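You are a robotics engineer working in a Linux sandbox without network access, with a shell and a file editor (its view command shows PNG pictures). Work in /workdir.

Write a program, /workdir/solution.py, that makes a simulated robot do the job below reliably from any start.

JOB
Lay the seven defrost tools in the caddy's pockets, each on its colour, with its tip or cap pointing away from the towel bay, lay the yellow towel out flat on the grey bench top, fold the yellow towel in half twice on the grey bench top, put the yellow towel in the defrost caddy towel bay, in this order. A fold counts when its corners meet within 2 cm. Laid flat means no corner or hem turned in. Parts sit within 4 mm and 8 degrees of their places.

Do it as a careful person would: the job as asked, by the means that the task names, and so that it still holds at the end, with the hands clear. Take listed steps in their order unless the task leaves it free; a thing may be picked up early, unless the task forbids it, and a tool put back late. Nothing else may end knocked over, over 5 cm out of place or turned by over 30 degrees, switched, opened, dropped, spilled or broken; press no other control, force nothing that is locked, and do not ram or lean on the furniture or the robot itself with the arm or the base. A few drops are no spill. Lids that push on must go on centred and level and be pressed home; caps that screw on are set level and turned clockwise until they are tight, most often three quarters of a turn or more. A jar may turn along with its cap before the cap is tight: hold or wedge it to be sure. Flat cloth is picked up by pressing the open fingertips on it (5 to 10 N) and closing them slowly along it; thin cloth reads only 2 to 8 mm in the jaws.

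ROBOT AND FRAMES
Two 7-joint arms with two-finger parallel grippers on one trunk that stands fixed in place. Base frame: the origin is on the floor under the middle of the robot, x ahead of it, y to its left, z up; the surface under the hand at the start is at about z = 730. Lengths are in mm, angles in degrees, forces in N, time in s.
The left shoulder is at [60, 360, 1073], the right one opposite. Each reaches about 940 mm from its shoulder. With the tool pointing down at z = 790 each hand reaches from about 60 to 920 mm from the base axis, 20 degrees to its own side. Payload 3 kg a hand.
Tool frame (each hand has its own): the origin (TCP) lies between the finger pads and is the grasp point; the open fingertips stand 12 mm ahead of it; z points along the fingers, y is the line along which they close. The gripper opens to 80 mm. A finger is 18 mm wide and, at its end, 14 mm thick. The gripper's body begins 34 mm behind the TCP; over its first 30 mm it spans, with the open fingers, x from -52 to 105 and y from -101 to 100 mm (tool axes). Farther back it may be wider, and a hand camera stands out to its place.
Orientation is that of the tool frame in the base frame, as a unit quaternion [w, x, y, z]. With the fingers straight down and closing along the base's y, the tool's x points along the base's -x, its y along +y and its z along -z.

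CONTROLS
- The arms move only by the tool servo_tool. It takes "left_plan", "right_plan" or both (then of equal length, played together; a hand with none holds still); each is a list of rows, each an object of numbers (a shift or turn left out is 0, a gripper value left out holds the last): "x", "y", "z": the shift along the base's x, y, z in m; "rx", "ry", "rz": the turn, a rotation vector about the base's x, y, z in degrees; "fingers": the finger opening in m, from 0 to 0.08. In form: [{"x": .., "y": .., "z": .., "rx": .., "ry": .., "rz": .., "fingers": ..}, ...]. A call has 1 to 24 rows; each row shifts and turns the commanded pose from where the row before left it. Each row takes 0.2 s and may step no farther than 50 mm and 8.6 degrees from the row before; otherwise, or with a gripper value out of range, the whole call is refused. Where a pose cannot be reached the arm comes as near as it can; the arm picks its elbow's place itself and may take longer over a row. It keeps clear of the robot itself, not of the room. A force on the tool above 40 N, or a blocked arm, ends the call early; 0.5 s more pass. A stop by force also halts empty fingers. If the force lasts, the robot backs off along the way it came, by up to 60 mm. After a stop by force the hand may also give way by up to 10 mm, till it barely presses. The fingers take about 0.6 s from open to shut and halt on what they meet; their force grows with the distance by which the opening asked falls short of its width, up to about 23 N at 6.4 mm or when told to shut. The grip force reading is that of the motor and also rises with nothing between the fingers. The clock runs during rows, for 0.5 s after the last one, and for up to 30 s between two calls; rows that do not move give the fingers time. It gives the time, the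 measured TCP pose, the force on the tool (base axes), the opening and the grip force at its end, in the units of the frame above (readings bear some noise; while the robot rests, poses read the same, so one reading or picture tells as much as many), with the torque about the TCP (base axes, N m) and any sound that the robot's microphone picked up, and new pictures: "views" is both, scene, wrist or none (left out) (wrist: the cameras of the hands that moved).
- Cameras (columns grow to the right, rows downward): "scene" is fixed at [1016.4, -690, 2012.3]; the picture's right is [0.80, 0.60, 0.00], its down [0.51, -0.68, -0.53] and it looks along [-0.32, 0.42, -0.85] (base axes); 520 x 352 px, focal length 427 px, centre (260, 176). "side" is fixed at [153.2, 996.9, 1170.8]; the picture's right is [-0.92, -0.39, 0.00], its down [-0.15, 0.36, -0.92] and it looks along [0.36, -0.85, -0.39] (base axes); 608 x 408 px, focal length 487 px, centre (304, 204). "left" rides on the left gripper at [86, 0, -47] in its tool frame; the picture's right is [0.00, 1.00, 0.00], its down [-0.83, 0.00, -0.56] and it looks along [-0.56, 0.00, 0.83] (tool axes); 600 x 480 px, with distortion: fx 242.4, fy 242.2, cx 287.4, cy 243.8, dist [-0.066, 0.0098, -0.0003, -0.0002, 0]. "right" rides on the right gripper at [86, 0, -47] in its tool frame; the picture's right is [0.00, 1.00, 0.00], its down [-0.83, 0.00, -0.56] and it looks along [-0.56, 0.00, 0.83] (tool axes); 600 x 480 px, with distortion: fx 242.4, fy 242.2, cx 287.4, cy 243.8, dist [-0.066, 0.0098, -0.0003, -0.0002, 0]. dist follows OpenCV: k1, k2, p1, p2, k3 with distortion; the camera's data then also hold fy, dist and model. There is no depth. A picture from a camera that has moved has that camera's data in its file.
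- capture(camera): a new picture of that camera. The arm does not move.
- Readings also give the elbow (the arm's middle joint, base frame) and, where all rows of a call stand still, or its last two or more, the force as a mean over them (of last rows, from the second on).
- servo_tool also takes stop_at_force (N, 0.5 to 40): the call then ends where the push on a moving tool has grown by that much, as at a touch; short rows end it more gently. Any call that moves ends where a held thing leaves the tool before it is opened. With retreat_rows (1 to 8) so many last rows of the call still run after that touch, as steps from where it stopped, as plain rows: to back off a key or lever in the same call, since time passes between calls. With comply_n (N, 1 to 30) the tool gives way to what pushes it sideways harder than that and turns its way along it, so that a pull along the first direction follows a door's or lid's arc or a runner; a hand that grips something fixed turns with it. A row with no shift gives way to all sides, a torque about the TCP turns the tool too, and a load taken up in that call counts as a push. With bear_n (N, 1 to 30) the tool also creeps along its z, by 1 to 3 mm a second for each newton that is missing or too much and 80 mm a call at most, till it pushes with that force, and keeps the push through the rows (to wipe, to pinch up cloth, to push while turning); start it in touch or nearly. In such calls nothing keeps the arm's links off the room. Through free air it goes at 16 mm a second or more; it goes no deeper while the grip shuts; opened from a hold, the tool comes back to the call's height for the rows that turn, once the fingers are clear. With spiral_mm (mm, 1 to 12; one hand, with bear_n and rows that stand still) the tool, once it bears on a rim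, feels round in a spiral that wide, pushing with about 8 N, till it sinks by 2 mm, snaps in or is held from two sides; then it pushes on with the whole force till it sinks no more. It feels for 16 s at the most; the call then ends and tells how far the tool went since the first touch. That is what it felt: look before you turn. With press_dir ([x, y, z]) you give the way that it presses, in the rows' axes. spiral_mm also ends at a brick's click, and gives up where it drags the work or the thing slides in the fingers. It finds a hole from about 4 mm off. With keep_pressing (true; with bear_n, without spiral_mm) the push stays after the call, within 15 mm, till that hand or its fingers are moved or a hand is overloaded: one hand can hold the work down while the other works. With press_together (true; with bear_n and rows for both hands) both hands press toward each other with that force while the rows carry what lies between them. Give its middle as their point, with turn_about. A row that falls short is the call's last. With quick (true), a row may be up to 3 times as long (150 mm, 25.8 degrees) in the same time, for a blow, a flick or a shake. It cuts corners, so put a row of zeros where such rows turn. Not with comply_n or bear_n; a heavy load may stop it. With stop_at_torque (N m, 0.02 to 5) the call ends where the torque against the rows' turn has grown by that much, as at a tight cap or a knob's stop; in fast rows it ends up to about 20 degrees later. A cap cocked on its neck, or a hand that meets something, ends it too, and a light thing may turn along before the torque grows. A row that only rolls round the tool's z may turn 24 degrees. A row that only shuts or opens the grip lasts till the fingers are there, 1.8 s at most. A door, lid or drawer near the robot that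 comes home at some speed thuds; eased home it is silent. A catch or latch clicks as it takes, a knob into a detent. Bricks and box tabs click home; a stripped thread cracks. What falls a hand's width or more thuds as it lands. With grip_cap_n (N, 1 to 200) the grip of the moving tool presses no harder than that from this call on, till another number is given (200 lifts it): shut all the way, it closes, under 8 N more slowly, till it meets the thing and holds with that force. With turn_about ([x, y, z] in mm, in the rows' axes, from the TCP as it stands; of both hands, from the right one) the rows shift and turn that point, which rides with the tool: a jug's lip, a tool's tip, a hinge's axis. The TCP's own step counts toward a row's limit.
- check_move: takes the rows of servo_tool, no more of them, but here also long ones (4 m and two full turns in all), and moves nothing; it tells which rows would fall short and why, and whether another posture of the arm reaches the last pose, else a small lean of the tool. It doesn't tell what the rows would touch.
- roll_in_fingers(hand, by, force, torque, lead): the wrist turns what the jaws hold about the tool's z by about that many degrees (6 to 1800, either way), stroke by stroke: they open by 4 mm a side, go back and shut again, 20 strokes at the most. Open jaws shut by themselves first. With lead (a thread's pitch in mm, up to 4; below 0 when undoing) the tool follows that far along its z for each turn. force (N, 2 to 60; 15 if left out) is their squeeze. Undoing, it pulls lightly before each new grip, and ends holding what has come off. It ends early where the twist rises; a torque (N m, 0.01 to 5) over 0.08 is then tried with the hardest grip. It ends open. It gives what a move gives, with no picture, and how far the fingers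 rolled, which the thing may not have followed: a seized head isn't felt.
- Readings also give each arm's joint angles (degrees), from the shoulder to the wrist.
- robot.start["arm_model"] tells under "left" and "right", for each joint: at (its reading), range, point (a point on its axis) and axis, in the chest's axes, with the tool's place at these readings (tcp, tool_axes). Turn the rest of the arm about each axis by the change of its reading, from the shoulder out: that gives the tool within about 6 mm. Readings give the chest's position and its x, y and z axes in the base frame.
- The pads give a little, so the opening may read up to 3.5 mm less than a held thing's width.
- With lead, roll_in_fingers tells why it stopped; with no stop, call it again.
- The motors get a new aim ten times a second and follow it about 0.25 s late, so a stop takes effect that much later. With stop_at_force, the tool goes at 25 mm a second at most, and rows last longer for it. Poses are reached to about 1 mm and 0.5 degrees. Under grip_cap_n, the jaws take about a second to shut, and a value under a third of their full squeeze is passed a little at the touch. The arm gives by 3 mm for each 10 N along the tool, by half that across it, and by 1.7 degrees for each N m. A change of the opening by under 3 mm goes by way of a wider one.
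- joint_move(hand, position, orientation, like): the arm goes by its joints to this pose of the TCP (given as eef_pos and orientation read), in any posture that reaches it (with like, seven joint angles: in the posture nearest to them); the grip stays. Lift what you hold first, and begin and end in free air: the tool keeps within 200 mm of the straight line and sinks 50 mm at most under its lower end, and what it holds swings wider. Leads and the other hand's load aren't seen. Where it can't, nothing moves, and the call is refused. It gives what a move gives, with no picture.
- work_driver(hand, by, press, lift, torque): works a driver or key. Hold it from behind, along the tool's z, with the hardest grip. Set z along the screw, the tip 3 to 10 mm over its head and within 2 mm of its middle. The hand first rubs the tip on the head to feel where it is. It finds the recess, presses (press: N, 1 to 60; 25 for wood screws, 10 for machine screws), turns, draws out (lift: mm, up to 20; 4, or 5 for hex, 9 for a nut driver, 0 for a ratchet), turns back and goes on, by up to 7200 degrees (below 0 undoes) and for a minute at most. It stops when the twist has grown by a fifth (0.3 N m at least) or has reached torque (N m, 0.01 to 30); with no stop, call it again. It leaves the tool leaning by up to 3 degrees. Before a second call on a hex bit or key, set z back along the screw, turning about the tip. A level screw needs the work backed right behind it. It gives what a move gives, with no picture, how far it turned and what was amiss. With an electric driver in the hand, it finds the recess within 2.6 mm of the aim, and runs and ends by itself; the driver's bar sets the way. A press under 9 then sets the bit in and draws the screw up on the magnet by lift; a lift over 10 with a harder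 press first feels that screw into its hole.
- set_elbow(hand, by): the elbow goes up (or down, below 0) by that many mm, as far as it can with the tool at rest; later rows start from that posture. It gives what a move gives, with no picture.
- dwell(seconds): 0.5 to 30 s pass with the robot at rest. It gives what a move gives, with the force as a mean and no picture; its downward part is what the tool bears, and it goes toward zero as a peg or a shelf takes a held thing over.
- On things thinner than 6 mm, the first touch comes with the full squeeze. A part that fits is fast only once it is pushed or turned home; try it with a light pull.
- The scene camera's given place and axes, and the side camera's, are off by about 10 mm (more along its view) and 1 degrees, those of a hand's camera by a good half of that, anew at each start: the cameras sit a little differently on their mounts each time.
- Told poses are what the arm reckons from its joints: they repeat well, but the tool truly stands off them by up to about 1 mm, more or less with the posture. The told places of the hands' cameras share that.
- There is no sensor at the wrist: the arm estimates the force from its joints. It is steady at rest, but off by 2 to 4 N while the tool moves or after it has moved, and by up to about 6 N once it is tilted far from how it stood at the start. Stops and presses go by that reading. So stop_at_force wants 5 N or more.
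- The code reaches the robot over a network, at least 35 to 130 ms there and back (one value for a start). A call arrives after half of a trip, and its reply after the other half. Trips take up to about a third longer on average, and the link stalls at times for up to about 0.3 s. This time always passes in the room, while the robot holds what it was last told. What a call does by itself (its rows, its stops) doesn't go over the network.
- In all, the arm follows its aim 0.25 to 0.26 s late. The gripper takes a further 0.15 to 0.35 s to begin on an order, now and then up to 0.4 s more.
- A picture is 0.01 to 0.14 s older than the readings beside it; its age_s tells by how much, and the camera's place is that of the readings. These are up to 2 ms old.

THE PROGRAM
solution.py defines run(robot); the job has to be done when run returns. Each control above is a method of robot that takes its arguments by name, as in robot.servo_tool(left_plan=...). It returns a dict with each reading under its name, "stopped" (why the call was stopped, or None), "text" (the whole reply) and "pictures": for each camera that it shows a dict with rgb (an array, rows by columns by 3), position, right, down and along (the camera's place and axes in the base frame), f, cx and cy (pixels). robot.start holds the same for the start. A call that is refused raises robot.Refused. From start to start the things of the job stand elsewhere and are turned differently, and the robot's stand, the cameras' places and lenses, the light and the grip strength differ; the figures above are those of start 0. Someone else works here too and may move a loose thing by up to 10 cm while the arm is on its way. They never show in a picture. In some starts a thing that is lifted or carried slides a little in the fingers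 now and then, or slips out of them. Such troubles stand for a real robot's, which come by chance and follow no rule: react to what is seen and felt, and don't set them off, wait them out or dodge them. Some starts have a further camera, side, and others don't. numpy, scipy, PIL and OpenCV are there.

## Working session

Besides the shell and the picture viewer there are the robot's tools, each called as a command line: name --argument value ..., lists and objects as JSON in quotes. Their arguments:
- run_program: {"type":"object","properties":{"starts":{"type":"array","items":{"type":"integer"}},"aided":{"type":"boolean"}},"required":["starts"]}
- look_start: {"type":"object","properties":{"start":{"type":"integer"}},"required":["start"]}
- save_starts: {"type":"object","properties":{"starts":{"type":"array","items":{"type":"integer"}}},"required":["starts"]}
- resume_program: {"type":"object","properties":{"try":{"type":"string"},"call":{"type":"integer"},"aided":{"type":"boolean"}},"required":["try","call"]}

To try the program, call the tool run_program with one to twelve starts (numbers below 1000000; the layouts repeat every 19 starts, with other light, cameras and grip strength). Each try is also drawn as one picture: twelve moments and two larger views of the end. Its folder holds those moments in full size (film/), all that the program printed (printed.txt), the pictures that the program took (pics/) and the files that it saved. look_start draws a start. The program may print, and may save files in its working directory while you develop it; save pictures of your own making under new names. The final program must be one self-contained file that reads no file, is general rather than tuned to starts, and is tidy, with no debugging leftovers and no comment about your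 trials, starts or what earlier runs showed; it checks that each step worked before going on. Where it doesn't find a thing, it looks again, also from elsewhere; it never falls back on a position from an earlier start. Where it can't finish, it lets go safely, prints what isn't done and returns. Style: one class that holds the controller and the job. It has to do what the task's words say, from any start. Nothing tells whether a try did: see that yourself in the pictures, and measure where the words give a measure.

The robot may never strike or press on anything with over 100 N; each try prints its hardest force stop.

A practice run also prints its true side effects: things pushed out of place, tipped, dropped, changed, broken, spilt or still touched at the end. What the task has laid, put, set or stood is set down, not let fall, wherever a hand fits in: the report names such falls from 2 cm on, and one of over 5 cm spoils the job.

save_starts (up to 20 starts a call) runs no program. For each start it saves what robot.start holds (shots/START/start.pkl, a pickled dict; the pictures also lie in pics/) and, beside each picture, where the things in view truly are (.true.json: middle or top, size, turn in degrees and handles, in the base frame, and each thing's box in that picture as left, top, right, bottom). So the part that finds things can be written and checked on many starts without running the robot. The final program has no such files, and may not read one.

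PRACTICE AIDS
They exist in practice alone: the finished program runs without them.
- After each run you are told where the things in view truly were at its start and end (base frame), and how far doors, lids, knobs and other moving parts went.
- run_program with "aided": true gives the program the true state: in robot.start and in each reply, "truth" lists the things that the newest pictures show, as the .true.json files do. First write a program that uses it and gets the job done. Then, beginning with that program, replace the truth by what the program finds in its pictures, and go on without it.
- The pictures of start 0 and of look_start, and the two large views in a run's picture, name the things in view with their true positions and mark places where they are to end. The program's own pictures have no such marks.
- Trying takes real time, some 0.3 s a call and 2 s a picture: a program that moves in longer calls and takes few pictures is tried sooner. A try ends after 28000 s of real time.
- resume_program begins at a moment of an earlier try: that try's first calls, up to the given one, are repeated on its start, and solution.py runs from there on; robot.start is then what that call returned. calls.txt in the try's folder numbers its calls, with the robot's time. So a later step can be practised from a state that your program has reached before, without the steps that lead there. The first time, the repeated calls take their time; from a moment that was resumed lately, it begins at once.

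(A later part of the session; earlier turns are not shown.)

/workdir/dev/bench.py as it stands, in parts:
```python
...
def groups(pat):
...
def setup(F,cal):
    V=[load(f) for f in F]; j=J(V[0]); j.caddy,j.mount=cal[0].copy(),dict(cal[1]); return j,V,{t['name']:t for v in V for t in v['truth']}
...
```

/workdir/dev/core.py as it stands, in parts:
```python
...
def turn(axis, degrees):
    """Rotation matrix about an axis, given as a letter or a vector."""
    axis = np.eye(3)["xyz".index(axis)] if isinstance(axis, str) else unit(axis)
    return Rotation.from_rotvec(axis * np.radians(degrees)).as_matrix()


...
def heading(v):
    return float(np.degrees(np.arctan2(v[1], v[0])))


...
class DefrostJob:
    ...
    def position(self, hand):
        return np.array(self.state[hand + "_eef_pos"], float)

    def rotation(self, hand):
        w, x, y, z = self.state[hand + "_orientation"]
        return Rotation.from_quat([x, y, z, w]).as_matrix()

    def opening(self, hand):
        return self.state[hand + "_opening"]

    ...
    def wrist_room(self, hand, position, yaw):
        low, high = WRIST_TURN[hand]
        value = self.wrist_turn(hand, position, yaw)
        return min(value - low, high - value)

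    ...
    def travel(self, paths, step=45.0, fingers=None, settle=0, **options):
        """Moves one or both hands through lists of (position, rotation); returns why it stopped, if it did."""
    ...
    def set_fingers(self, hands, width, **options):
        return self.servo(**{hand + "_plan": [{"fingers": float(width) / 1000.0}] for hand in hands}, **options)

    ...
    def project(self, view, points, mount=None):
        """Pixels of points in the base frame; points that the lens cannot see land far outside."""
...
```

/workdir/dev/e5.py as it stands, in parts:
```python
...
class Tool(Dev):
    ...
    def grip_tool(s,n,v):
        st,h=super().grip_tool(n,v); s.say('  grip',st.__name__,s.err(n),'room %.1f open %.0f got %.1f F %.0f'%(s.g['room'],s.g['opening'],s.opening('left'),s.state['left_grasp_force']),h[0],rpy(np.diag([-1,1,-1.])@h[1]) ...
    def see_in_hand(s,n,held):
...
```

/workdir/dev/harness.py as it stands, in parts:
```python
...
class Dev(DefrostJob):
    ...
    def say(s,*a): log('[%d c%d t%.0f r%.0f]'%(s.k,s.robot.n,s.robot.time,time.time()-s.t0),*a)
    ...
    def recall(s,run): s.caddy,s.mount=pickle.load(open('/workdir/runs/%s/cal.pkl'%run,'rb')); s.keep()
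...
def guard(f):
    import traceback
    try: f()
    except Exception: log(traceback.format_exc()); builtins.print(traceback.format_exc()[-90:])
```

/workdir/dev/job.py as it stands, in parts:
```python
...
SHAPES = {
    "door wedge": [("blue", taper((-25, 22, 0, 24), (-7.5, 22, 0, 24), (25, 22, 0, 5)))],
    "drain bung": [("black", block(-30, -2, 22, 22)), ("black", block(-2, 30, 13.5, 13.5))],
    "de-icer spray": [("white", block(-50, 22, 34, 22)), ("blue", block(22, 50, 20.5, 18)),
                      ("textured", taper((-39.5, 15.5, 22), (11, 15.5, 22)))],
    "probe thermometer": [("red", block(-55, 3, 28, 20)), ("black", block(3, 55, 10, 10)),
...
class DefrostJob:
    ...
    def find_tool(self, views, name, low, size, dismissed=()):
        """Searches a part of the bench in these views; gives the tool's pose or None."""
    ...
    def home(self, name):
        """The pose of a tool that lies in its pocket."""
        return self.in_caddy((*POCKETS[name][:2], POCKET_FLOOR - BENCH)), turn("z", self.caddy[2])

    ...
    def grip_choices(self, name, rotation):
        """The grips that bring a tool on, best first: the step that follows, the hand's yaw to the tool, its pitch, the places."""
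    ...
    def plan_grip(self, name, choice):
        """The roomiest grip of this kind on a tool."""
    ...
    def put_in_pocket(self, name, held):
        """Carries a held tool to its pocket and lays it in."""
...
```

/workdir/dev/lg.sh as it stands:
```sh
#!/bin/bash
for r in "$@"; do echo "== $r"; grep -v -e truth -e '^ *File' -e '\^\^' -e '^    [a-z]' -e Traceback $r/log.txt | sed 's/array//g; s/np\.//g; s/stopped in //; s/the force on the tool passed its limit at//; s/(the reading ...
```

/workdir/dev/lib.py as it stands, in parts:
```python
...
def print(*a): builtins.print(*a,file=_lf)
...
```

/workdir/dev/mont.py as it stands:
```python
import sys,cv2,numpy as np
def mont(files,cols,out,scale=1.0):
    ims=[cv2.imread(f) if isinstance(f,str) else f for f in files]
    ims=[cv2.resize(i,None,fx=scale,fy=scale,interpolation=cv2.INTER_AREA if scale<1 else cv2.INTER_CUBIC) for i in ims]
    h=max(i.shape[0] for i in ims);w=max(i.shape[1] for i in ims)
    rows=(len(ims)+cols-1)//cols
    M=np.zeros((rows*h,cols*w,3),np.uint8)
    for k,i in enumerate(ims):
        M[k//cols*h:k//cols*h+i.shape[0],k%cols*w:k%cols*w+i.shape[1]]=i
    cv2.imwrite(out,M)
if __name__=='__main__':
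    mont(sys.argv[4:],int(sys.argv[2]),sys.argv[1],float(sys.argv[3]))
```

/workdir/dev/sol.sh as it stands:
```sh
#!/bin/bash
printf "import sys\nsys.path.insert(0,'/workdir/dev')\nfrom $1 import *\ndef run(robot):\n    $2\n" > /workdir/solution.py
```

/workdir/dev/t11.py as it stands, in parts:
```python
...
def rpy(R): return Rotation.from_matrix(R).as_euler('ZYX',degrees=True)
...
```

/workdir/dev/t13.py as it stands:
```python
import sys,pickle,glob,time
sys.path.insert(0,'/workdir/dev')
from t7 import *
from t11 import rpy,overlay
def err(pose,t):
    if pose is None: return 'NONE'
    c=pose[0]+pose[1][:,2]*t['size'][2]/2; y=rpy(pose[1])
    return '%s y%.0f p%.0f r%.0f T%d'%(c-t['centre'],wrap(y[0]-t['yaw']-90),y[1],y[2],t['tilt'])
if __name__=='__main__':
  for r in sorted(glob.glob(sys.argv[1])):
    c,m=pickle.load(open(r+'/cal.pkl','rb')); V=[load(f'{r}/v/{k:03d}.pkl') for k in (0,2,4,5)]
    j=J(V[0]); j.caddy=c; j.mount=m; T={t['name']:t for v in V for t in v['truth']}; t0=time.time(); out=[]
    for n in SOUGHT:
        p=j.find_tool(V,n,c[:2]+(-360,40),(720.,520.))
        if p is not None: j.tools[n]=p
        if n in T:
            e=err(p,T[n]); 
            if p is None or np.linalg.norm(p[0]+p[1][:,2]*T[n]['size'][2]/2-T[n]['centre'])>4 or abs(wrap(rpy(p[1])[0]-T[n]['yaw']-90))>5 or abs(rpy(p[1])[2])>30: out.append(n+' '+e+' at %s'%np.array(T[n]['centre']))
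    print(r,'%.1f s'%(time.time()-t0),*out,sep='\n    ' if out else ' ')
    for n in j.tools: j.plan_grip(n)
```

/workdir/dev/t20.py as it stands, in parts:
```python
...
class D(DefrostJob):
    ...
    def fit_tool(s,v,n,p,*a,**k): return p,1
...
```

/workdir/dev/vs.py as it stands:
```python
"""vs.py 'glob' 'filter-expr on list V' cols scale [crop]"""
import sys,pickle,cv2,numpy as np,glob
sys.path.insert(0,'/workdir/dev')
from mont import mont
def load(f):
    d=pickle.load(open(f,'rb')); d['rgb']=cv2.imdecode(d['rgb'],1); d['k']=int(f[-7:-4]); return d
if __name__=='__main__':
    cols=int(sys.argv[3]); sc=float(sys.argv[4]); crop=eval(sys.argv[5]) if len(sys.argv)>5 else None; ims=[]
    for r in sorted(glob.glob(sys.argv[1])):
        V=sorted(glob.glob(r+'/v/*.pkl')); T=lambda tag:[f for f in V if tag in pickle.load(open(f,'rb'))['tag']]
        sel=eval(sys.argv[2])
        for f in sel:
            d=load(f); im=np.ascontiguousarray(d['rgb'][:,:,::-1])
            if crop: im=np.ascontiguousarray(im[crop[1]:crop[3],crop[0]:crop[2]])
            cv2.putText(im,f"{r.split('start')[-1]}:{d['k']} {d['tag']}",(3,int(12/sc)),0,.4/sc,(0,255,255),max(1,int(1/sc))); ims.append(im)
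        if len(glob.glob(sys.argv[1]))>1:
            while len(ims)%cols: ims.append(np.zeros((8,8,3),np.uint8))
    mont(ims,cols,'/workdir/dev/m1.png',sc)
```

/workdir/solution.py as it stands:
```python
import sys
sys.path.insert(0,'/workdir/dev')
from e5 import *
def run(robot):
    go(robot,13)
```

View /workdir/dev/m1.png

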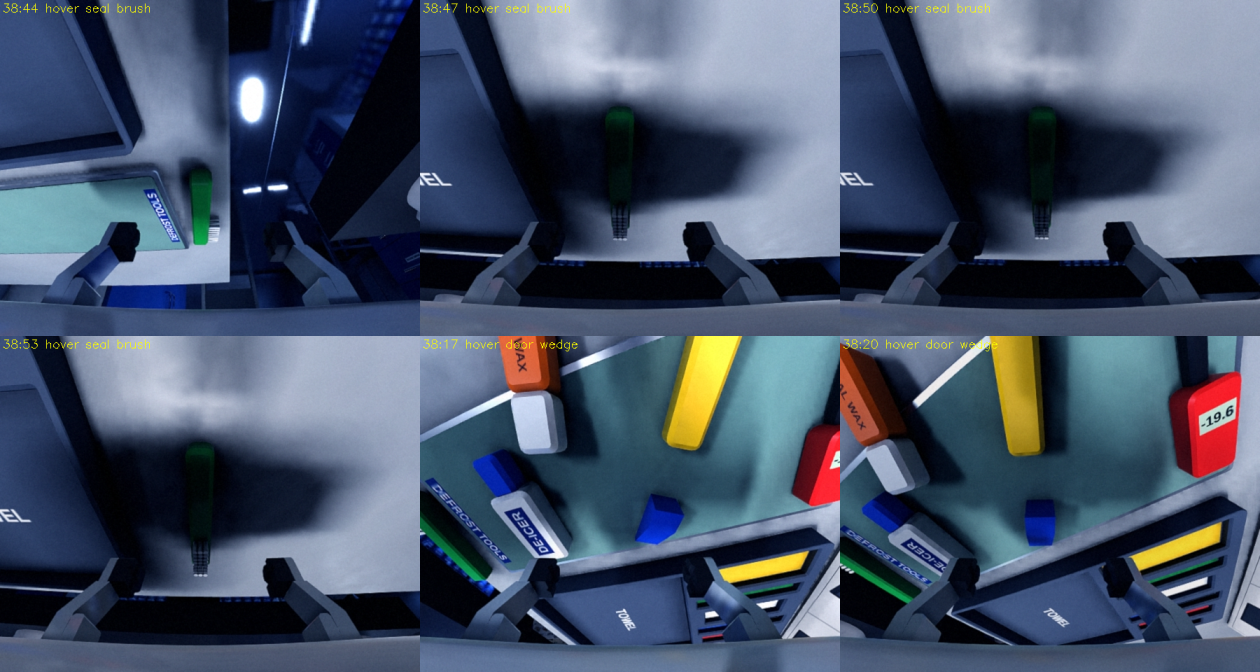

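```bash
cd /workdir; for s in 44 55; do W=190 dev/lg.sh runs/028_start$s | grep -v -e 'grip put_in_pocket' -e straighten -e 'survey.*err' -e 'inspect.*err' -e 'held \[.*err'| head -50; done; python3 dev/vs.py 'runs/028_start44' "T('ins door')[:2]+T('hover door')[:1]" 3 0.9; cp dev/m1.png dev/m2.png
```

```text
== runs/028_start44
[11 c25 t38 r96] CAL [484.49, 171.0, 0.11] {'left': [-0.06, 1.9, -7.24, -0.03, -0.52, 0.27], 'right': [-1.77, -2.66, 1.39, -0.35, 0.34, -0.83]}
[19 c42 t0 r162] GO drain bung
 STOP 53 row 10 (left hand): the held thing left the tool
 FAIL left want [608.2 202.2 820.7] at [467.7 263.7 822.9] [-107.1, -24.1, 124.0, 142.1, 34.1, 42.8, 16.6] [176.0, 216.9, 1343.0]
 []
With the drain bung: row 10 (left hand): the held thing left the tool
[22 c53 t81 r197] GO drain bung
[27 c72 t116 r261] grip tip_over BAD [ 0.3 1.8 -14.8] dyaw 88.6 pitch 7 roll 95 (T90) room 3.1 open 76 got 59.0 F 25 [-5.4 0. 14.1] [-90. 0. 78.]
[27 c77 t125 r281] GO drain bung
[31 c93 t0 r348] held KEPT [0. 0. 0.] [0. 0. 0.] err [-1.5 0.2 1.1] dyaw -0.3 pitch 0 roll -0 (T2) 21.3
[31 c98 t165 r363] GO de-icer spray
[35 c117 t197 r427] GO probe thermometer
[39 c134 t221 r480] GO seal wax stick
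[41 c138 t0 r489] inspect seal wax stick BAD [-1.4 0.4 1.6] dyaw 0.6 pitch -0 roll 15 (T0) 0.73
[42 c144 t235 r506] grip put_aside BAD [ -0.6 1.5 -11.8] dyaw 0.2 pitch -1 roll 16 (T4) room 10.5 open 46 got 24.4 F 24 [ 3.9 0. 18.6] [180. 0. -0.]
[42 c149 t245 r526] GO seal wax stick
[46 c169 t278 r596] GO seal brush
[50 c186 t304 r650] GO frost scraper
[54 c203 t328 r704] GO door wedge
 STOP 212 row 2 (left hand): the force on the tool changed by as much as was asked
With the door wedge: the fingers met something beside it.
[57 c214 t343 r734] GO door wedge
 STOP 226 row 2 (left hand): the force on the tool changed by as much as was asked
With the door wedge: the fingers met something beside it.
[60 c228 t373 r792] GO door wedge
 STOP 241 row 5 (left hand): the force on the tool changed by as much as was asked
With the door wedge: the fingers met something beside it.
[63 c243 t404 r851] GO door wedge
 STOP 255 row 2 (left hand): the force on the tool changed by as much as was asked
With the door wedge: the fingers met something beside it.
[66 c257 t430 r909] DONE ['door wedge']
== runs/028_start55
[11 c25 t39 r84] CAL [585.2, 120.82, 0.16] {'left': [3.76, -0.9, -0.56, 0.89, 0.05, -0.29], 'right': [1.54, 0.52, -3.92, -0.02, 0.5, -0.09]}
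[15 c33 t0 r116] survey seal wax stick BAD [-1.9 0.8 -1. ] dyaw 0.4 pitch 0 roll -94 (T0)
[15 c33 t0 r117] GO door wedge
[19 c50 t78 r173] GO de-icer spray
 STOP 64 row 3 (left hand): the held thing left the tool
 FAIL left want [674.3 137.2 779.2] at [674.3 137.9 791.7] [10.2, 41.4, 10.3, 102.5, -12.4, 36.8, 27.9] [323.0, 298.0, 1256.0]
 []
With the de-icer spray: row 3 (left hand): the held thing left the tool
[23 c64 t100 r219] GO de-icer spray
[41 c100 t0 r313] survey de-icer spray NONE
[57 c132 t0 r392] survey de-icer spray NONE
[73 c164 t0 r474] survey de-icer spray NONE
[89 c196 t0 r555] survey de-icer spray NONE
With the de-icer spray: the de-icer spray was not found.
[89 c196 t0 r555] GO probe thermometer
[93 c215 t292 r625] GO seal brush
[97 c232 t317 r671] GO frost scraper
[101 c249 t341 r721] GO drain bung
[103 c253 t0 r731] inspect drain bung BAD [-1.8 -2.1 6.8] dyaw 90.6 pitch 8 roll -2 (T90) 0.63
With the drain bung: it is not where it was seen.
[104 c255 t0 r737] GO drain bung
[107 c265 t365 r766] grip tip_over BAD [ -0.6 1.4 -16. ] dyaw 89.2 pitch 7 roll 90 (T90) room 9.5 open 80 got 59.3 F 26 [-6.8 0. 14. ] [-90. -0. 78.3]
[107 c270 t375 r789] GO drain bung
[111 c282 t0 r829] held KEPT [0. 0. 0.] [0. 0. 0.] err [-0.8 -0.1 3.8] dyaw 0.1 pitch -0 roll 0 (T7) 21.4
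 FAIL left want [701.6 92.1 779. ] at [703.9 87.6 793.3] [2.3, 50.9, 24.6, 89.3, -27.7, 44.8, 38.5] [351.0, 314.0, 1214.0]
 []
 FAIL left want [499. 120.6 796.3] at [496.1 125.6 782. ] [-2.1, 28.1, 26.0, 134.7, -30.8, 23.6, 50.3] [274.9, 332.0, 1316.9]
 []
With the drain bung: the left hand did not get to its place.
[111 c287 t400 r848] GO drain bung
[115 c299 t0 r882] held KEPT [0. 0. 0.] [0. 0. 0.] BAD [-0.6 -0.4 6.3] dyaw 0.0 pitch 0 roll 0 (T6) 21.4
 FAIL left want [701.4 92.1 779. ] at [704.3 86.3 794.4] [1.8, 51.4, 25.5, 88.6, -28.2, 45.9, 38.6] [352.0, 315.0, 1211.9]
 []
 FAIL left want [498.9 120.6 796.4] at [495.8 126.6 780.7] [-4.2, 28.8, 27.7, 134.7, -32.6, 23.7, 51.3] [278.0, 338.0, 1314.9]
 []
With the drain bung: the left hand did not get to its place.
[115 c304 t423 r897] GO drain bung
[118 c314 t437 r927] grip put_aside BAD [ -1.1 0.4 -15.6] dyaw 96.1 pitch 8 roll 90 (T91) room 10.5 open 44 got 21.4 F 26 [-14.1 11. 6.2] [-0. 0. 90.]
[118 c319 t446 r948] GO seal wax stick
 STOP 328 row 7 (left hand): the force on the tool changed by as much as was asked
[122 c338 t477 r1013] GO de-icer spray
[138 c370 t0 r1093] survey de-icer spray NONE
[154 c402 t0 r1175] survey de-icer spray NONE
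[170 c434 t0 r1256] survey de-icer spray NONE
[186 c466 t0 r1343] survey de-icer spray NONE
With the de-icer spray: the de-icer spray was not found.
[186 c466 t0 r1343] DONE ['drain bung', 'de-icer spray']
```

View /workdir/dev/m2.png

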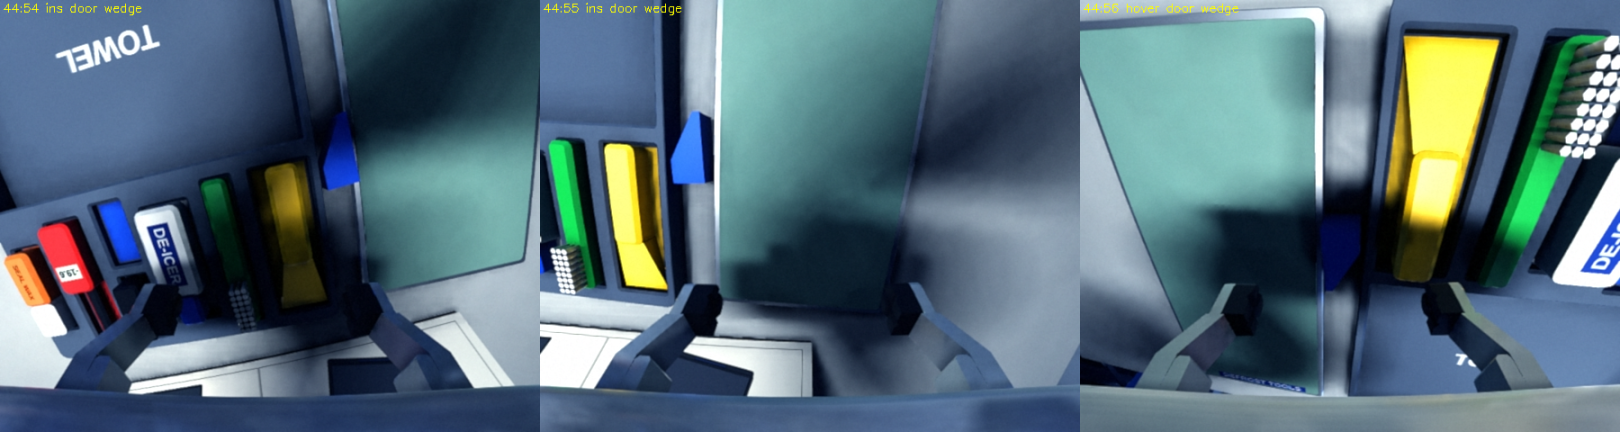

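```bash
cd /workdir; cat > dev/t21.py <<'E'
from bench import *
r='runs/028_start44'; cal=pickle.load(open(r+'/cal.pkl','rb'))
j,V,T=setup([r+'/v/054.pkl',r+'/v/055.pkl'],cal); n='door wedge'; print(T[n]); print([ (k,t.get('centre'),t.get('size')) for k,t in T.items()])
j.tools={o:j.home(o) for o in SHAPES if o!=n}; j.tools[n]=j.find_tool(V,n,np.array(T[n]['centre'][:2])-150,(300.,300.)); print(rpy(j.tools[n][1]),j.tools[n][0],j.caddy)
for c in j.grip_choices(n,j.tools[n][1]):
    g=j.plan_grip(n,c); print(c[0].__name__,c[1:3],g['room'],g['opening'],g['pose'][0],rpy(g['pose'][1]@np.diag([-1,1,-1.])),j.wrist_room('left',g['pose'][0],heading(-g['pose'][1][:,0])))
E
python3 dev/t21.py; python3 dev/vs.py 'runs/028_start55' "V[23:25]+V[29:33]" 3 0.8
```

```text
{'name': 'door wedge', 'centre': [524.0, 320.0, 741.0], 'size': [22.0, 50.0, 24.0], 'yaw': 142.0, 'tilt': 90, 'foot_top_z': [730.0, 752.0]}
[('frost scraper', [584.0, 278.0, 756.0], [40.0, 120.0, 20.0]), ('seal brush', [584.0, 230.0, 761.0], [18.0, 120.0, 30.0]), ('de-icer spray', [584.0, 186.0, 757.0], [34.0, 100.0, 22.0]), ('drain bung', [618.0, 141.0, 757.0], [22.0, 60.0, 22.0]), ('door wedge', [524.0, 320.0, 741.0], [22.0, 50.0, 24.0]), ('probe thermometer', [585.0, 101.0, 756.0], [28.0, 110.0, 20.0]), ('seal wax stick', [585.0, 56.0, 756.0], [24.0, 80.0, 20.0]), ('yellow towel', [569.0, -374.0, 757.0], None), ('grey bench top', None, [2010.0, 830.0]), ('defrost caddy towel bay', None, [252.0, 190.0]), ('defrost caddy', [485.0, 170.0, 742.0], [270.0, 350.0, 24.0]), ('tool board', [485.0, 415.0, 734.0], [160.0, 350.0, 8.0]), ('leaflet', [809.0, 227.0, 863.0], [420.0, 193.0, 265.0]), ('picking board', [750.0, 350.0, 467.0], [620.0, 270.0, 14.0]), ('twelve well store rack', [690.0, 550.0, 480.0], [128.0, 86.0, 25.0])]
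[-178.5    8.8  -97.3] [523.4 333.2 746. ] [484.5 171.    0.1]
tip_over (-90.0, -12.0) -9.633628314196613 72.0 [523.  323.  753.8] [ 94.6 -19.1  -9.3] 8.831913763760326
put_aside (0.0, 0.0) -6.356254032174245 28.000000000000007 [537.9 320.9 752.7] [-178.5    8.8   -7.3] 24.199047307839578
put_aside (180.0, 0.0) -6.356254032174245 28.000000000000007 [537.9 320.9 752.7] [ 1.5 -8.8  7.3] 101.80095269216042
```

View /workdir/dev/m1.png

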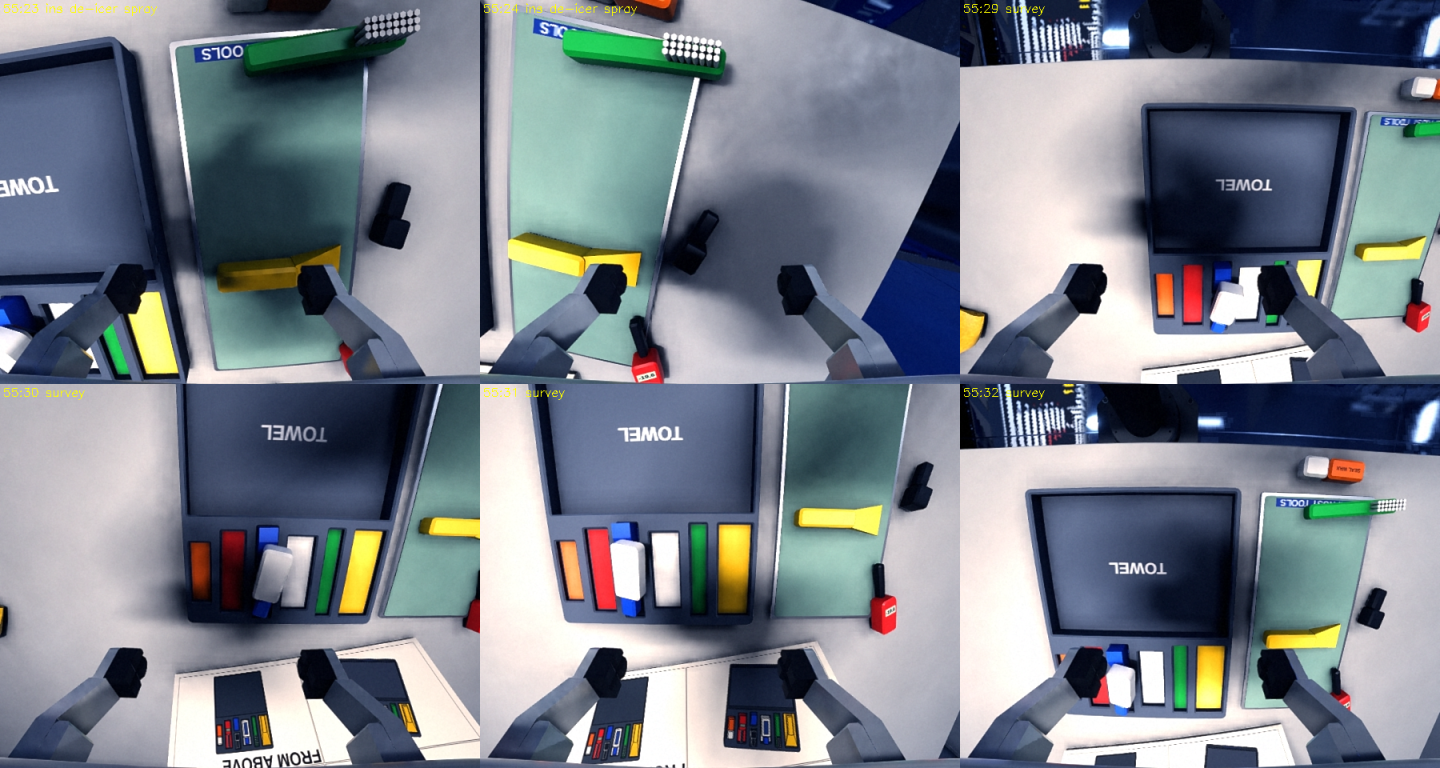

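```bash
cd /workdir; W=200 dev/lg.sh runs/028_start51 | grep -v -e straighten -e 'survey.*err' | head -60; sed -n 52,68p runs/028_start55/calls.txt | cut -c1-200; grep -l 'left the tool' runs/*/log.txt
```

```text
== runs/028_start51
[11 c25 t38 r86] CAL [586.0, 120.48, 0.02] {'left': [0.8, -8.51, 2.45, 0.53, 0.11, 0.31], 'right': [2.3, -4.41, -1.44, -0.34, -0.49, 0.38]}
[15 c33 t0 r115] GO door wedge
[17 c37 t0 r130] inspect door wedge err [-0.4 0.2 -0.5] dyaw -0.6 pitch -0 roll 1 (T0) 0.92
[18 c43 t66 r149] grip put_in_pocket BAD [ -0.3 -0.6 -15.7] dyaw 0.0 pitch -1 roll 0 (T0) room 10.5 open 44 got 21.8 F 22 [-9.8 0. 16.8] [0. 0. 0.]
[19 c45 t0 r160] held [-1.1 -0.1 -0.1] [ 0. 0.1 -0. ] err [ 1. 1.1 -0.2] dyaw 0.3 pitch 0 roll -0 (T1) 21.8
[19 c50 t77 r176] GO drain bung
[21 c54 t0 r188] inspect drain bung err [-0.3 1.1 0.2] dyaw -0.9 pitch -4 roll 3 (T0) 0.79
[22 c60 t93 r207] grip put_in_pocket BAD [ -1.1 1.2 -14.9] dyaw -0.1 pitch -4 roll 3 (T0) room 10.5 open 44 got 21.6 F 22 [-13.9 -0. 17.9] [-0. -0.2 0. ]
[23 c62 t0 r218] held [-3.7 -0. 0.7] [-0. 0.3 -0. ] err [ 3.1 0.8 -0. ] dyaw 0.7 pitch -0 roll 0 (T4) 21.6
[23 c67 t102 r232] GO probe thermometer
[25 c71 t0 r243] inspect probe thermometer err [ 0.3 0.8 -0.2] dyaw 0.1 pitch -1 roll 0 (T0) 0.68
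[26 c77 t116 r260] grip put_in_pocket BAD [ 0.3 1.8 -14. ] dyaw 0.2 pitch -1 roll 0 (T0) room 10.5 open 50 got 27.5 F 22 [-17.5 -0. 17.8] [-0. 0.2 0. ]
[27 c79 t0 r268] held [-2.5 -0.2 1.1] [-0.1 -1.4 0. ] err [ 2.6 0.3 -1.7] dyaw 0.6 pitch -1 roll -0 (T1) 27.5
[27 c84 t126 r281] GO seal wax stick
[29 c88 t0 r292] inspect seal wax stick err [-0.2 -0.5 -0.4] dyaw 0.4 pitch -0 roll -1 (T0) 0.74
[30 c94 t142 r310] grip put_in_pocket BAD [ -1.1 0.5 -15.8] dyaw 0.1 pitch -0 roll -2 (T0) room 10.5 open 46 got 23.6 F 22 [-3.6 0. 17.6] [ 0. -0.2 0. ]
 STOP 95 row 8 (left hand): the held thing left the tool
 FAIL left want [682. 65.7 814.4] at [659.6 360.6 825.1] [-21.7, 32.7, 21.7, 114.7, -19.4, 37.4, -50.7] [290.1, 419.0, 1298.0]
 []
With the seal wax stick: row 8 (left hand): the held thing left the tool
[30 c95 t144 r313] GO seal wax stick
[34 c103 t0 r333] inspect seal wax stick BAD [ 0.6 0.4 -0.2] dyaw -179.9 pitch -7 roll 3 (T173) 0.80
[35 c109 t166 r349] grip put_in_pocket BAD [ -1.3 1.4 -16.7] dyaw -179.0 pitch -7 roll 3 (T173) room 10.5 open 46 got 23.5 F 22 [-3.9 0. 17.1] [0. 0. 0.]
[36 c111 t0 r359] held [-1.4 -0.2 0.7] [ 0.1 -1.3 0. ] BAD [1.9 0.5 2.1] dyaw 179.9 pitch -1 roll -0 (T176) 23.3
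[36 c116 t177 r369] GO seal brush
[38 c120 t0 r379] inspect seal brush err [-0.2 -0.3 -2.5] dyaw -0.1 pitch 1 roll -1 (T0) 0.76
[39 c126 t192 r397] grip put_in_pocket BAD [ -0.3 0.2 -16.5] dyaw -0.1 pitch 1 roll -1 (T0) room 3.4 open 40 got 17.3 F 22 [-50.3 0. 17.1] [ 0. 0.2 -0. ]
[40 c128 t0 r406] held [-1. -0.1 -0.1] [-0.1 0.2 0. ] err [0.6 0.9 0.7] dyaw -0.2 pitch 0 roll -0 (T1) 17.3
[40 c133 t202 r419] GO de-icer spray
[42 c137 t0 r428] inspect de-icer spray err [ 0. -0. 0.2] dyaw -0.4 pitch -1 roll -0 (T0) 0.83
[43 c143 t216 r445] grip put_in_pocket BAD [ 0.1 0.3 -14.9] dyaw -0.4 pitch -0 roll -0 (T0) room 10.5 open 56 got 33.7 F 22 [-9.7 -0. 17.3] [-0. -0.2 0. ]
[44 c145 t0 r454] held [-0.5 -0.1 -0.3] [-0. 0.8 0.1] err [-0.1 1.2 0.2] dyaw 0.2 pitch 1 roll 0 (T1) 33.7
[44 c150 t228 r473] GO frost scraper
[46 c154 t0 r483] inspect frost scraper err [0.4 0.8 0.5] dyaw -0.0 pitch -1 roll -1 (T0) 0.93
[47 c160 t242 r502] grip put_in_pocket BAD [ -0.5 0.9 -15.6] dyaw -0.0 pitch -1 roll -1 (T1) room 10.5 open 44 got 21.4 F 22 [-6. 0. 16.8] [ 0. -0.1 0. ]
 STOP 161 row 7 (left hand): the held thing left the tool
 FAIL left want [679.5 287.2 813.5] at [633.3 344.8 824.8] [-2.7, 26.7, 4.1, 122.4, -5.7, 30.5, 73.1] [276.0, 364.1, 1317.8]
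 []
With the frost scraper: row 7 (left hand): the held thing left the tool
[47 c161 t244 r505] GO frost scraper
[49 c165 t0 r517] inspect frost scraper err [-0.4 0.6 0.7] dyaw 0.5 pitch -1 roll -1 (T0) 0.94
[50 c171 t260 r533] grip put_in_pocket BAD [ 0.7 0.6 -15.5] dyaw 1.6 pitch -1 roll -1 (T1) room 10.5 open 44 got 21.4 F 22 [-5.9 0. 16.8] [ 0. -0. 0.]
[51 c173 t0 r545] held [-0.7 0.2 0.1] [-0.2 -0.2 -0.1] err [0.8 1.3 0.3] dyaw 0.3 pitch -0 roll -0 (T1) 21.4
[55 c186 t0 r576] POCKET door wedge True err [0.6 0.4 0.4] dyaw 0.0 pitch -0 roll 1 (T0) true [ 0.5 -1. 0. ] 0.0
[55 c186 t0 r576] POCKET drain bung True err [0.7 0.7 0.4] dyaw 0.2 pitch -0 roll 0 (T0) true [ 2.5 -1. 0. ] 0.0
[55 c186 t0 r576] POCKET de-icer spray True err [0.5 0. 0.3] dyaw 0.5 pitch -1 roll -2 (T0) true [-0.5 -0.6 0. ] -1.0
[55 c186 t0 r576] POCKET probe thermometer True err [ 0.3 -0.1 1.1] dyaw -0.1 pitch 0 roll -0 (T0) true [ 1.5 -0.6 0. ] 0.0
[55 c186 t0 r576] POCKET seal wax stick True BAD [0.2 1. 1.2] dyaw -179.2 pitch 1 roll 1 (T180) true [-0.5 -1.2 0. ] 179.0
[55 c186 t0 r576] POCKET seal brush True err [1. 0.9 0.7] dyaw 0.3 pitch -1 roll -1 (T0) true [0.5 0.7 0. ] 0.0
[55 c186 t0 r576] POCKET frost scraper True err [ 0.8 -0.5 3.8] dyaw 1.4 pitch 2 roll 1 (T0) true [ 1.5 -0.7 0. ] -1.0
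[55 c186 t0 r576] DONE []
52 80.8 s capture
53 82.8 s servo_tool
54 82.9 s capture
55 87.6 s servo_tool
56 87.7 s capture
57 89.2 s servo_tool
58 91.2 s servo_tool
59 92.8 s servo_tool
60 93.8 s servo_tool
61 97.6 s servo_tool
62 97.7 s capture
63 98.8 s servo_tool
64 99.9 s servo_tool
65 102.6 s servo_tool
66 102.7 s capture
67 104.7 s servo_tool
68 104.8 s capture
runs/007_start3/log.txt
runs/007_start7/log.txt
runs/010_start0/log.txt
runs/010_start3/log.txt
runs/010_start7/log.txt
runs/010_start9/log.txt
runs/012_start18/log.txt
runs/012_start3/log.txt
runs/012_start7/log.txt
runs/013_start1/log.txt
runs/013_start18/log.txt
runs/013_start4/log.txt
runs/013_start7/log.txt
runs/017_start1/log.txt
runs/017_start12/log.txt
runs/017_start18/log.txt
runs/017_start4/log.txt
runs/024_start0/log.txt
runs/024_start11/log.txt
runs/024_start13/log.txt
runs/024_start16/log.txt
runs/024_start17/log.txt
runs/024_start2/log.txt
runs/024_start3/log.txt
runs/024_start8/log.txt
runs/024_start9/log.txt
runs/027_start32/log.txt
runs/028_start44/log.txt
runs/028_start51/log.txt
runs/028_start55/log.txt
```

```bash
cd /workdir; cat > dev/e6.py <<'E'
from e5 import *
def tpose(t):
    R=turn('z',t['yaw']+90); return np.array(t['centre'])-R@[0,0,t['size'][2]/2],R
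def go(robot,run,n,cap):
    j=Tool(robot); j.recall(run)
    def f():
        j.robot.capture(camera='scene'); p=tpose(j.robot.truth[n])
        j.set_fingers(['left'],0.,grip_cap_n=cap); j.say(j.opening('left'),j.state['left_grasp_force'])
        held=((p[0]-j.position('left'))@j.rotation('left'),j.rotation('left').T@p[1])
        j.travel({"left": [(j.position("left") + 15.0 * UP, None)]}, step=8.0)
        try: j.put_in_pocket(n,held)
        except Trouble as t: j.say(t)
        j.robot.dwell(seconds=1.); j.robot.capture(camera='scene'); j.robot.capture(camera='left'); j.say(j.robot.truth[n],j.position('left'))
    guard(f)
E
dev/sol.sh e6 "go(robot,'028_start55','de-icer spray',7.)"
```

```text
(no output)
```

resume_program --try "028_start55" --call 58 --aided true

```text
start 55: the program ran to its end; ended at 103 s after 10 calls; force stops 0; side effects: none; picture: runs/029_start55/film.png
truly, at the start (base frame, mm): frost scraper middle [615.0, 365.0, 748.0], turned 0.0 degrees; seal brush middle [429.0, 402.0, 753.0], turned 6.0 degrees; de-icer spray middle [493.0, 392.0, 749.0], turned 174.0 degrees; drain bung middle [569.0, 476.0, 740.0], turned -18.0 degrees; door wedge middle [737.0, 524.0, 742.0], turned -180.0 degrees; probe thermometer middle [726.0, 449.0, 746.0], turned 110.0 degrees; seal wax stick middle [381.0, 373.0, 740.0], turned 177.0 degrees; yellow towel middle [798.0, -447.0, 757.0], its own corners [[706.0, -404.0, 735.0], [810.0, -463.0, 733.0], [891.0, -542.0, 733.0], [721.0, -422.0, 752.0]], 21% lying open; grey bench top top [775.0, -325.0, 730.0], turned -90.0 degrees; defrost caddy towel bay top [513.0, 120.0, 734.0], turned -90.0 degrees; defrost caddy middle [585.0, 120.0, 742.0], turned -90.0 degrees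; tool board middle [585.0, 365.0, 734.0], turned -90.0 degrees
truly, at the end (base frame, mm): frost scraper middle [615.0, 365.0, 748.0], turned 0.0 degrees; seal brush middle [429.0, 402.0, 753.0], turned 6.0 degrees; de-icer spray middle [685.0, 128.0, 763.0], turned 72.0 degrees; drain bung middle [569.0, 476.0, 740.0], turned -18.0 degrees; door wedge middle [648.0, 90.0, 758.0], turned -90.0 degrees; probe thermometer middle [726.0, 449.0, 746.0], turned 110.0 degrees; seal wax stick middle [381.0, 373.0, 740.0], turned 177.0 degrees; yellow towel middle [798.0, -447.0, 757.0], its own corners [[706.0, -404.0, 735.0], [810.0, -463.0, 733.0], [891.0, -542.0, 733.0], [721.0, -422.0, 752.0]], 21% lying open; grey bench top top [775.0, -325.0, 730.0], turned -90.0 degrees; defrost caddy towel bay top [513.0, 120.0, 734.0], turned -90.0 degrees; defrost caddy middle [585.0, 120.0, 742.0], turned -90.0 degrees; leaflet middle [932.0, 175.0, 863.0], turned -79.0 degrees; tool board middle [585.0, 365.0, 734.0], turned -90.0 degrees
```

```bash
cd /workdir; W=250 dev/lg.sh runs/029*
```

```text
== runs/029_start55
[0 c2 t94 r6] 33.9 5.6
[1 c5 t0 r21] held [-0.3 0.5 -0.1] [-0.2 0.3 -0.2] err [ 1. 0.6 -0.4] dyaw -0.3 pitch 0 roll -0 (T0) 33.9
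 STOP 7 row 2 (left hand): the held thing left the tool
 FAIL left want [673.9 137.2 779.4] at [673.9 137.7 799.4] [10.2, 40.4, 10.4, 103.0, -12.4, 37.1, 28.2] [320.1, 297.8, 1261.0]
 []
[1 c7 t101 r24] row 2 (left hand): the held thing left the tool
[1 c10 t0 r29] {'name': 'de-icer spray', 'centre': [685.0, 128.0, 763.0], 'size': [34.0, 100.0, 22.0], 'yaw': 72.0, 'tilt': 167, 'foot_top_z': [745.0, 780.0]} [673.9 137.7 799.4]
```

```bash
cd /workdir; ls runs/028_start38/film | head -20; python3 - <<'E'
import cv2,glob
import numpy as np
a=cv2.imread('start0/pics/000_side.png'); b=cv2.imread('start0/pics/000_scene.png')
print(a.shape,b.shape)
F=sorted(glob.glob('runs/028_start52/film/*')); print(F)
cv2.imwrite('dev/m1.png',cv2.resize(a,None,fx=2,fy=2,interpolation=cv2.INTER_CUBIC))
E
```

```text
00_0s.png
01_28s.png
02_48s.png
03_71s.png
04_93s.png
05_113s.png
06_148s.png
07_175s.png
08_221s.png
09_275s.png
10_329s.png
11_401s.png
(408, 608, 3) (352, 520, 3)
['runs/028_start52/film/00_0s.png', 'runs/028_start52/film/01_28s.png', 'runs/028_start52/film/02_48s.png', 'runs/028_start52/film/03_74s.png', 'runs/028_start52/film/04_98s.png', 'runs/028_start52/film/05_116s.png', 'runs/028_start52/film/06_144s.png', 'runs/028_start52/film/07_168s.png', 'runs/028_start52/film/08_210s.png', 'runs/028_start52/film/09_265s.png', 'runs/028_start52/film/10_312s.png', 'runs/028_start52/film/11_384s.png']
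```

View /workdir/dev/m1.png

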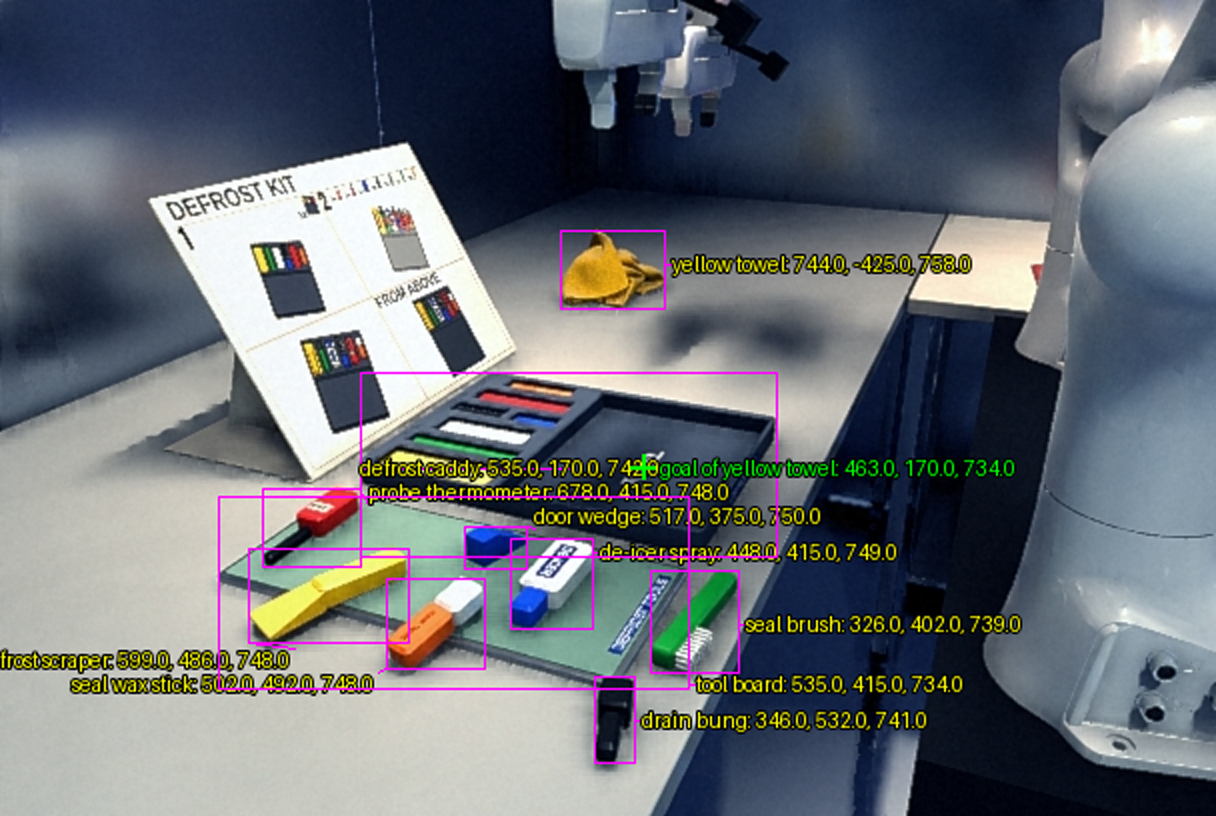

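```bash
cd /workdir; cat > dev/t22.py <<'E'
from bench import *
from mont import mont
ims=[]
for r,k,tag,F,cal in groups('runs/028_start[45][0-9]'):
    if tag!='ins seal wax stick': continue
    j,V,T=setup(F,cal); n='seal wax stick'; t=T[n]
    p,s=j.fit_tool(V,n,tpose(t)); v=V[0]
    g=np.mgrid[-20:20:.2,-50:50:.2]; P=np.stack([g[1],-g[0],np.full(g[0].shape,20.)],-1)@p[1].T+p[0]
    px=j.project(v,P).astype(np.float32); im=cv2.remap(v['rgb'][:,:,::-1].copy(),px[...,0],px[...,1],cv2.INTER_CUBIC)
    for x in range(-40,41,10): cv2.line(im,(250+5*x,0),(250+5*x,12),(0,255,0),1)
    for y in (-10,-5,0,5,10): cv2.line(im,(0,100+5*y),(12,100+5*y),(0,255,0),1)
    ims.append(im)
mont(ims[:9],3,'dev/m1.png',1)
E
cd /workdir; python3 dev/t22.py
```

```text
(no output)
```

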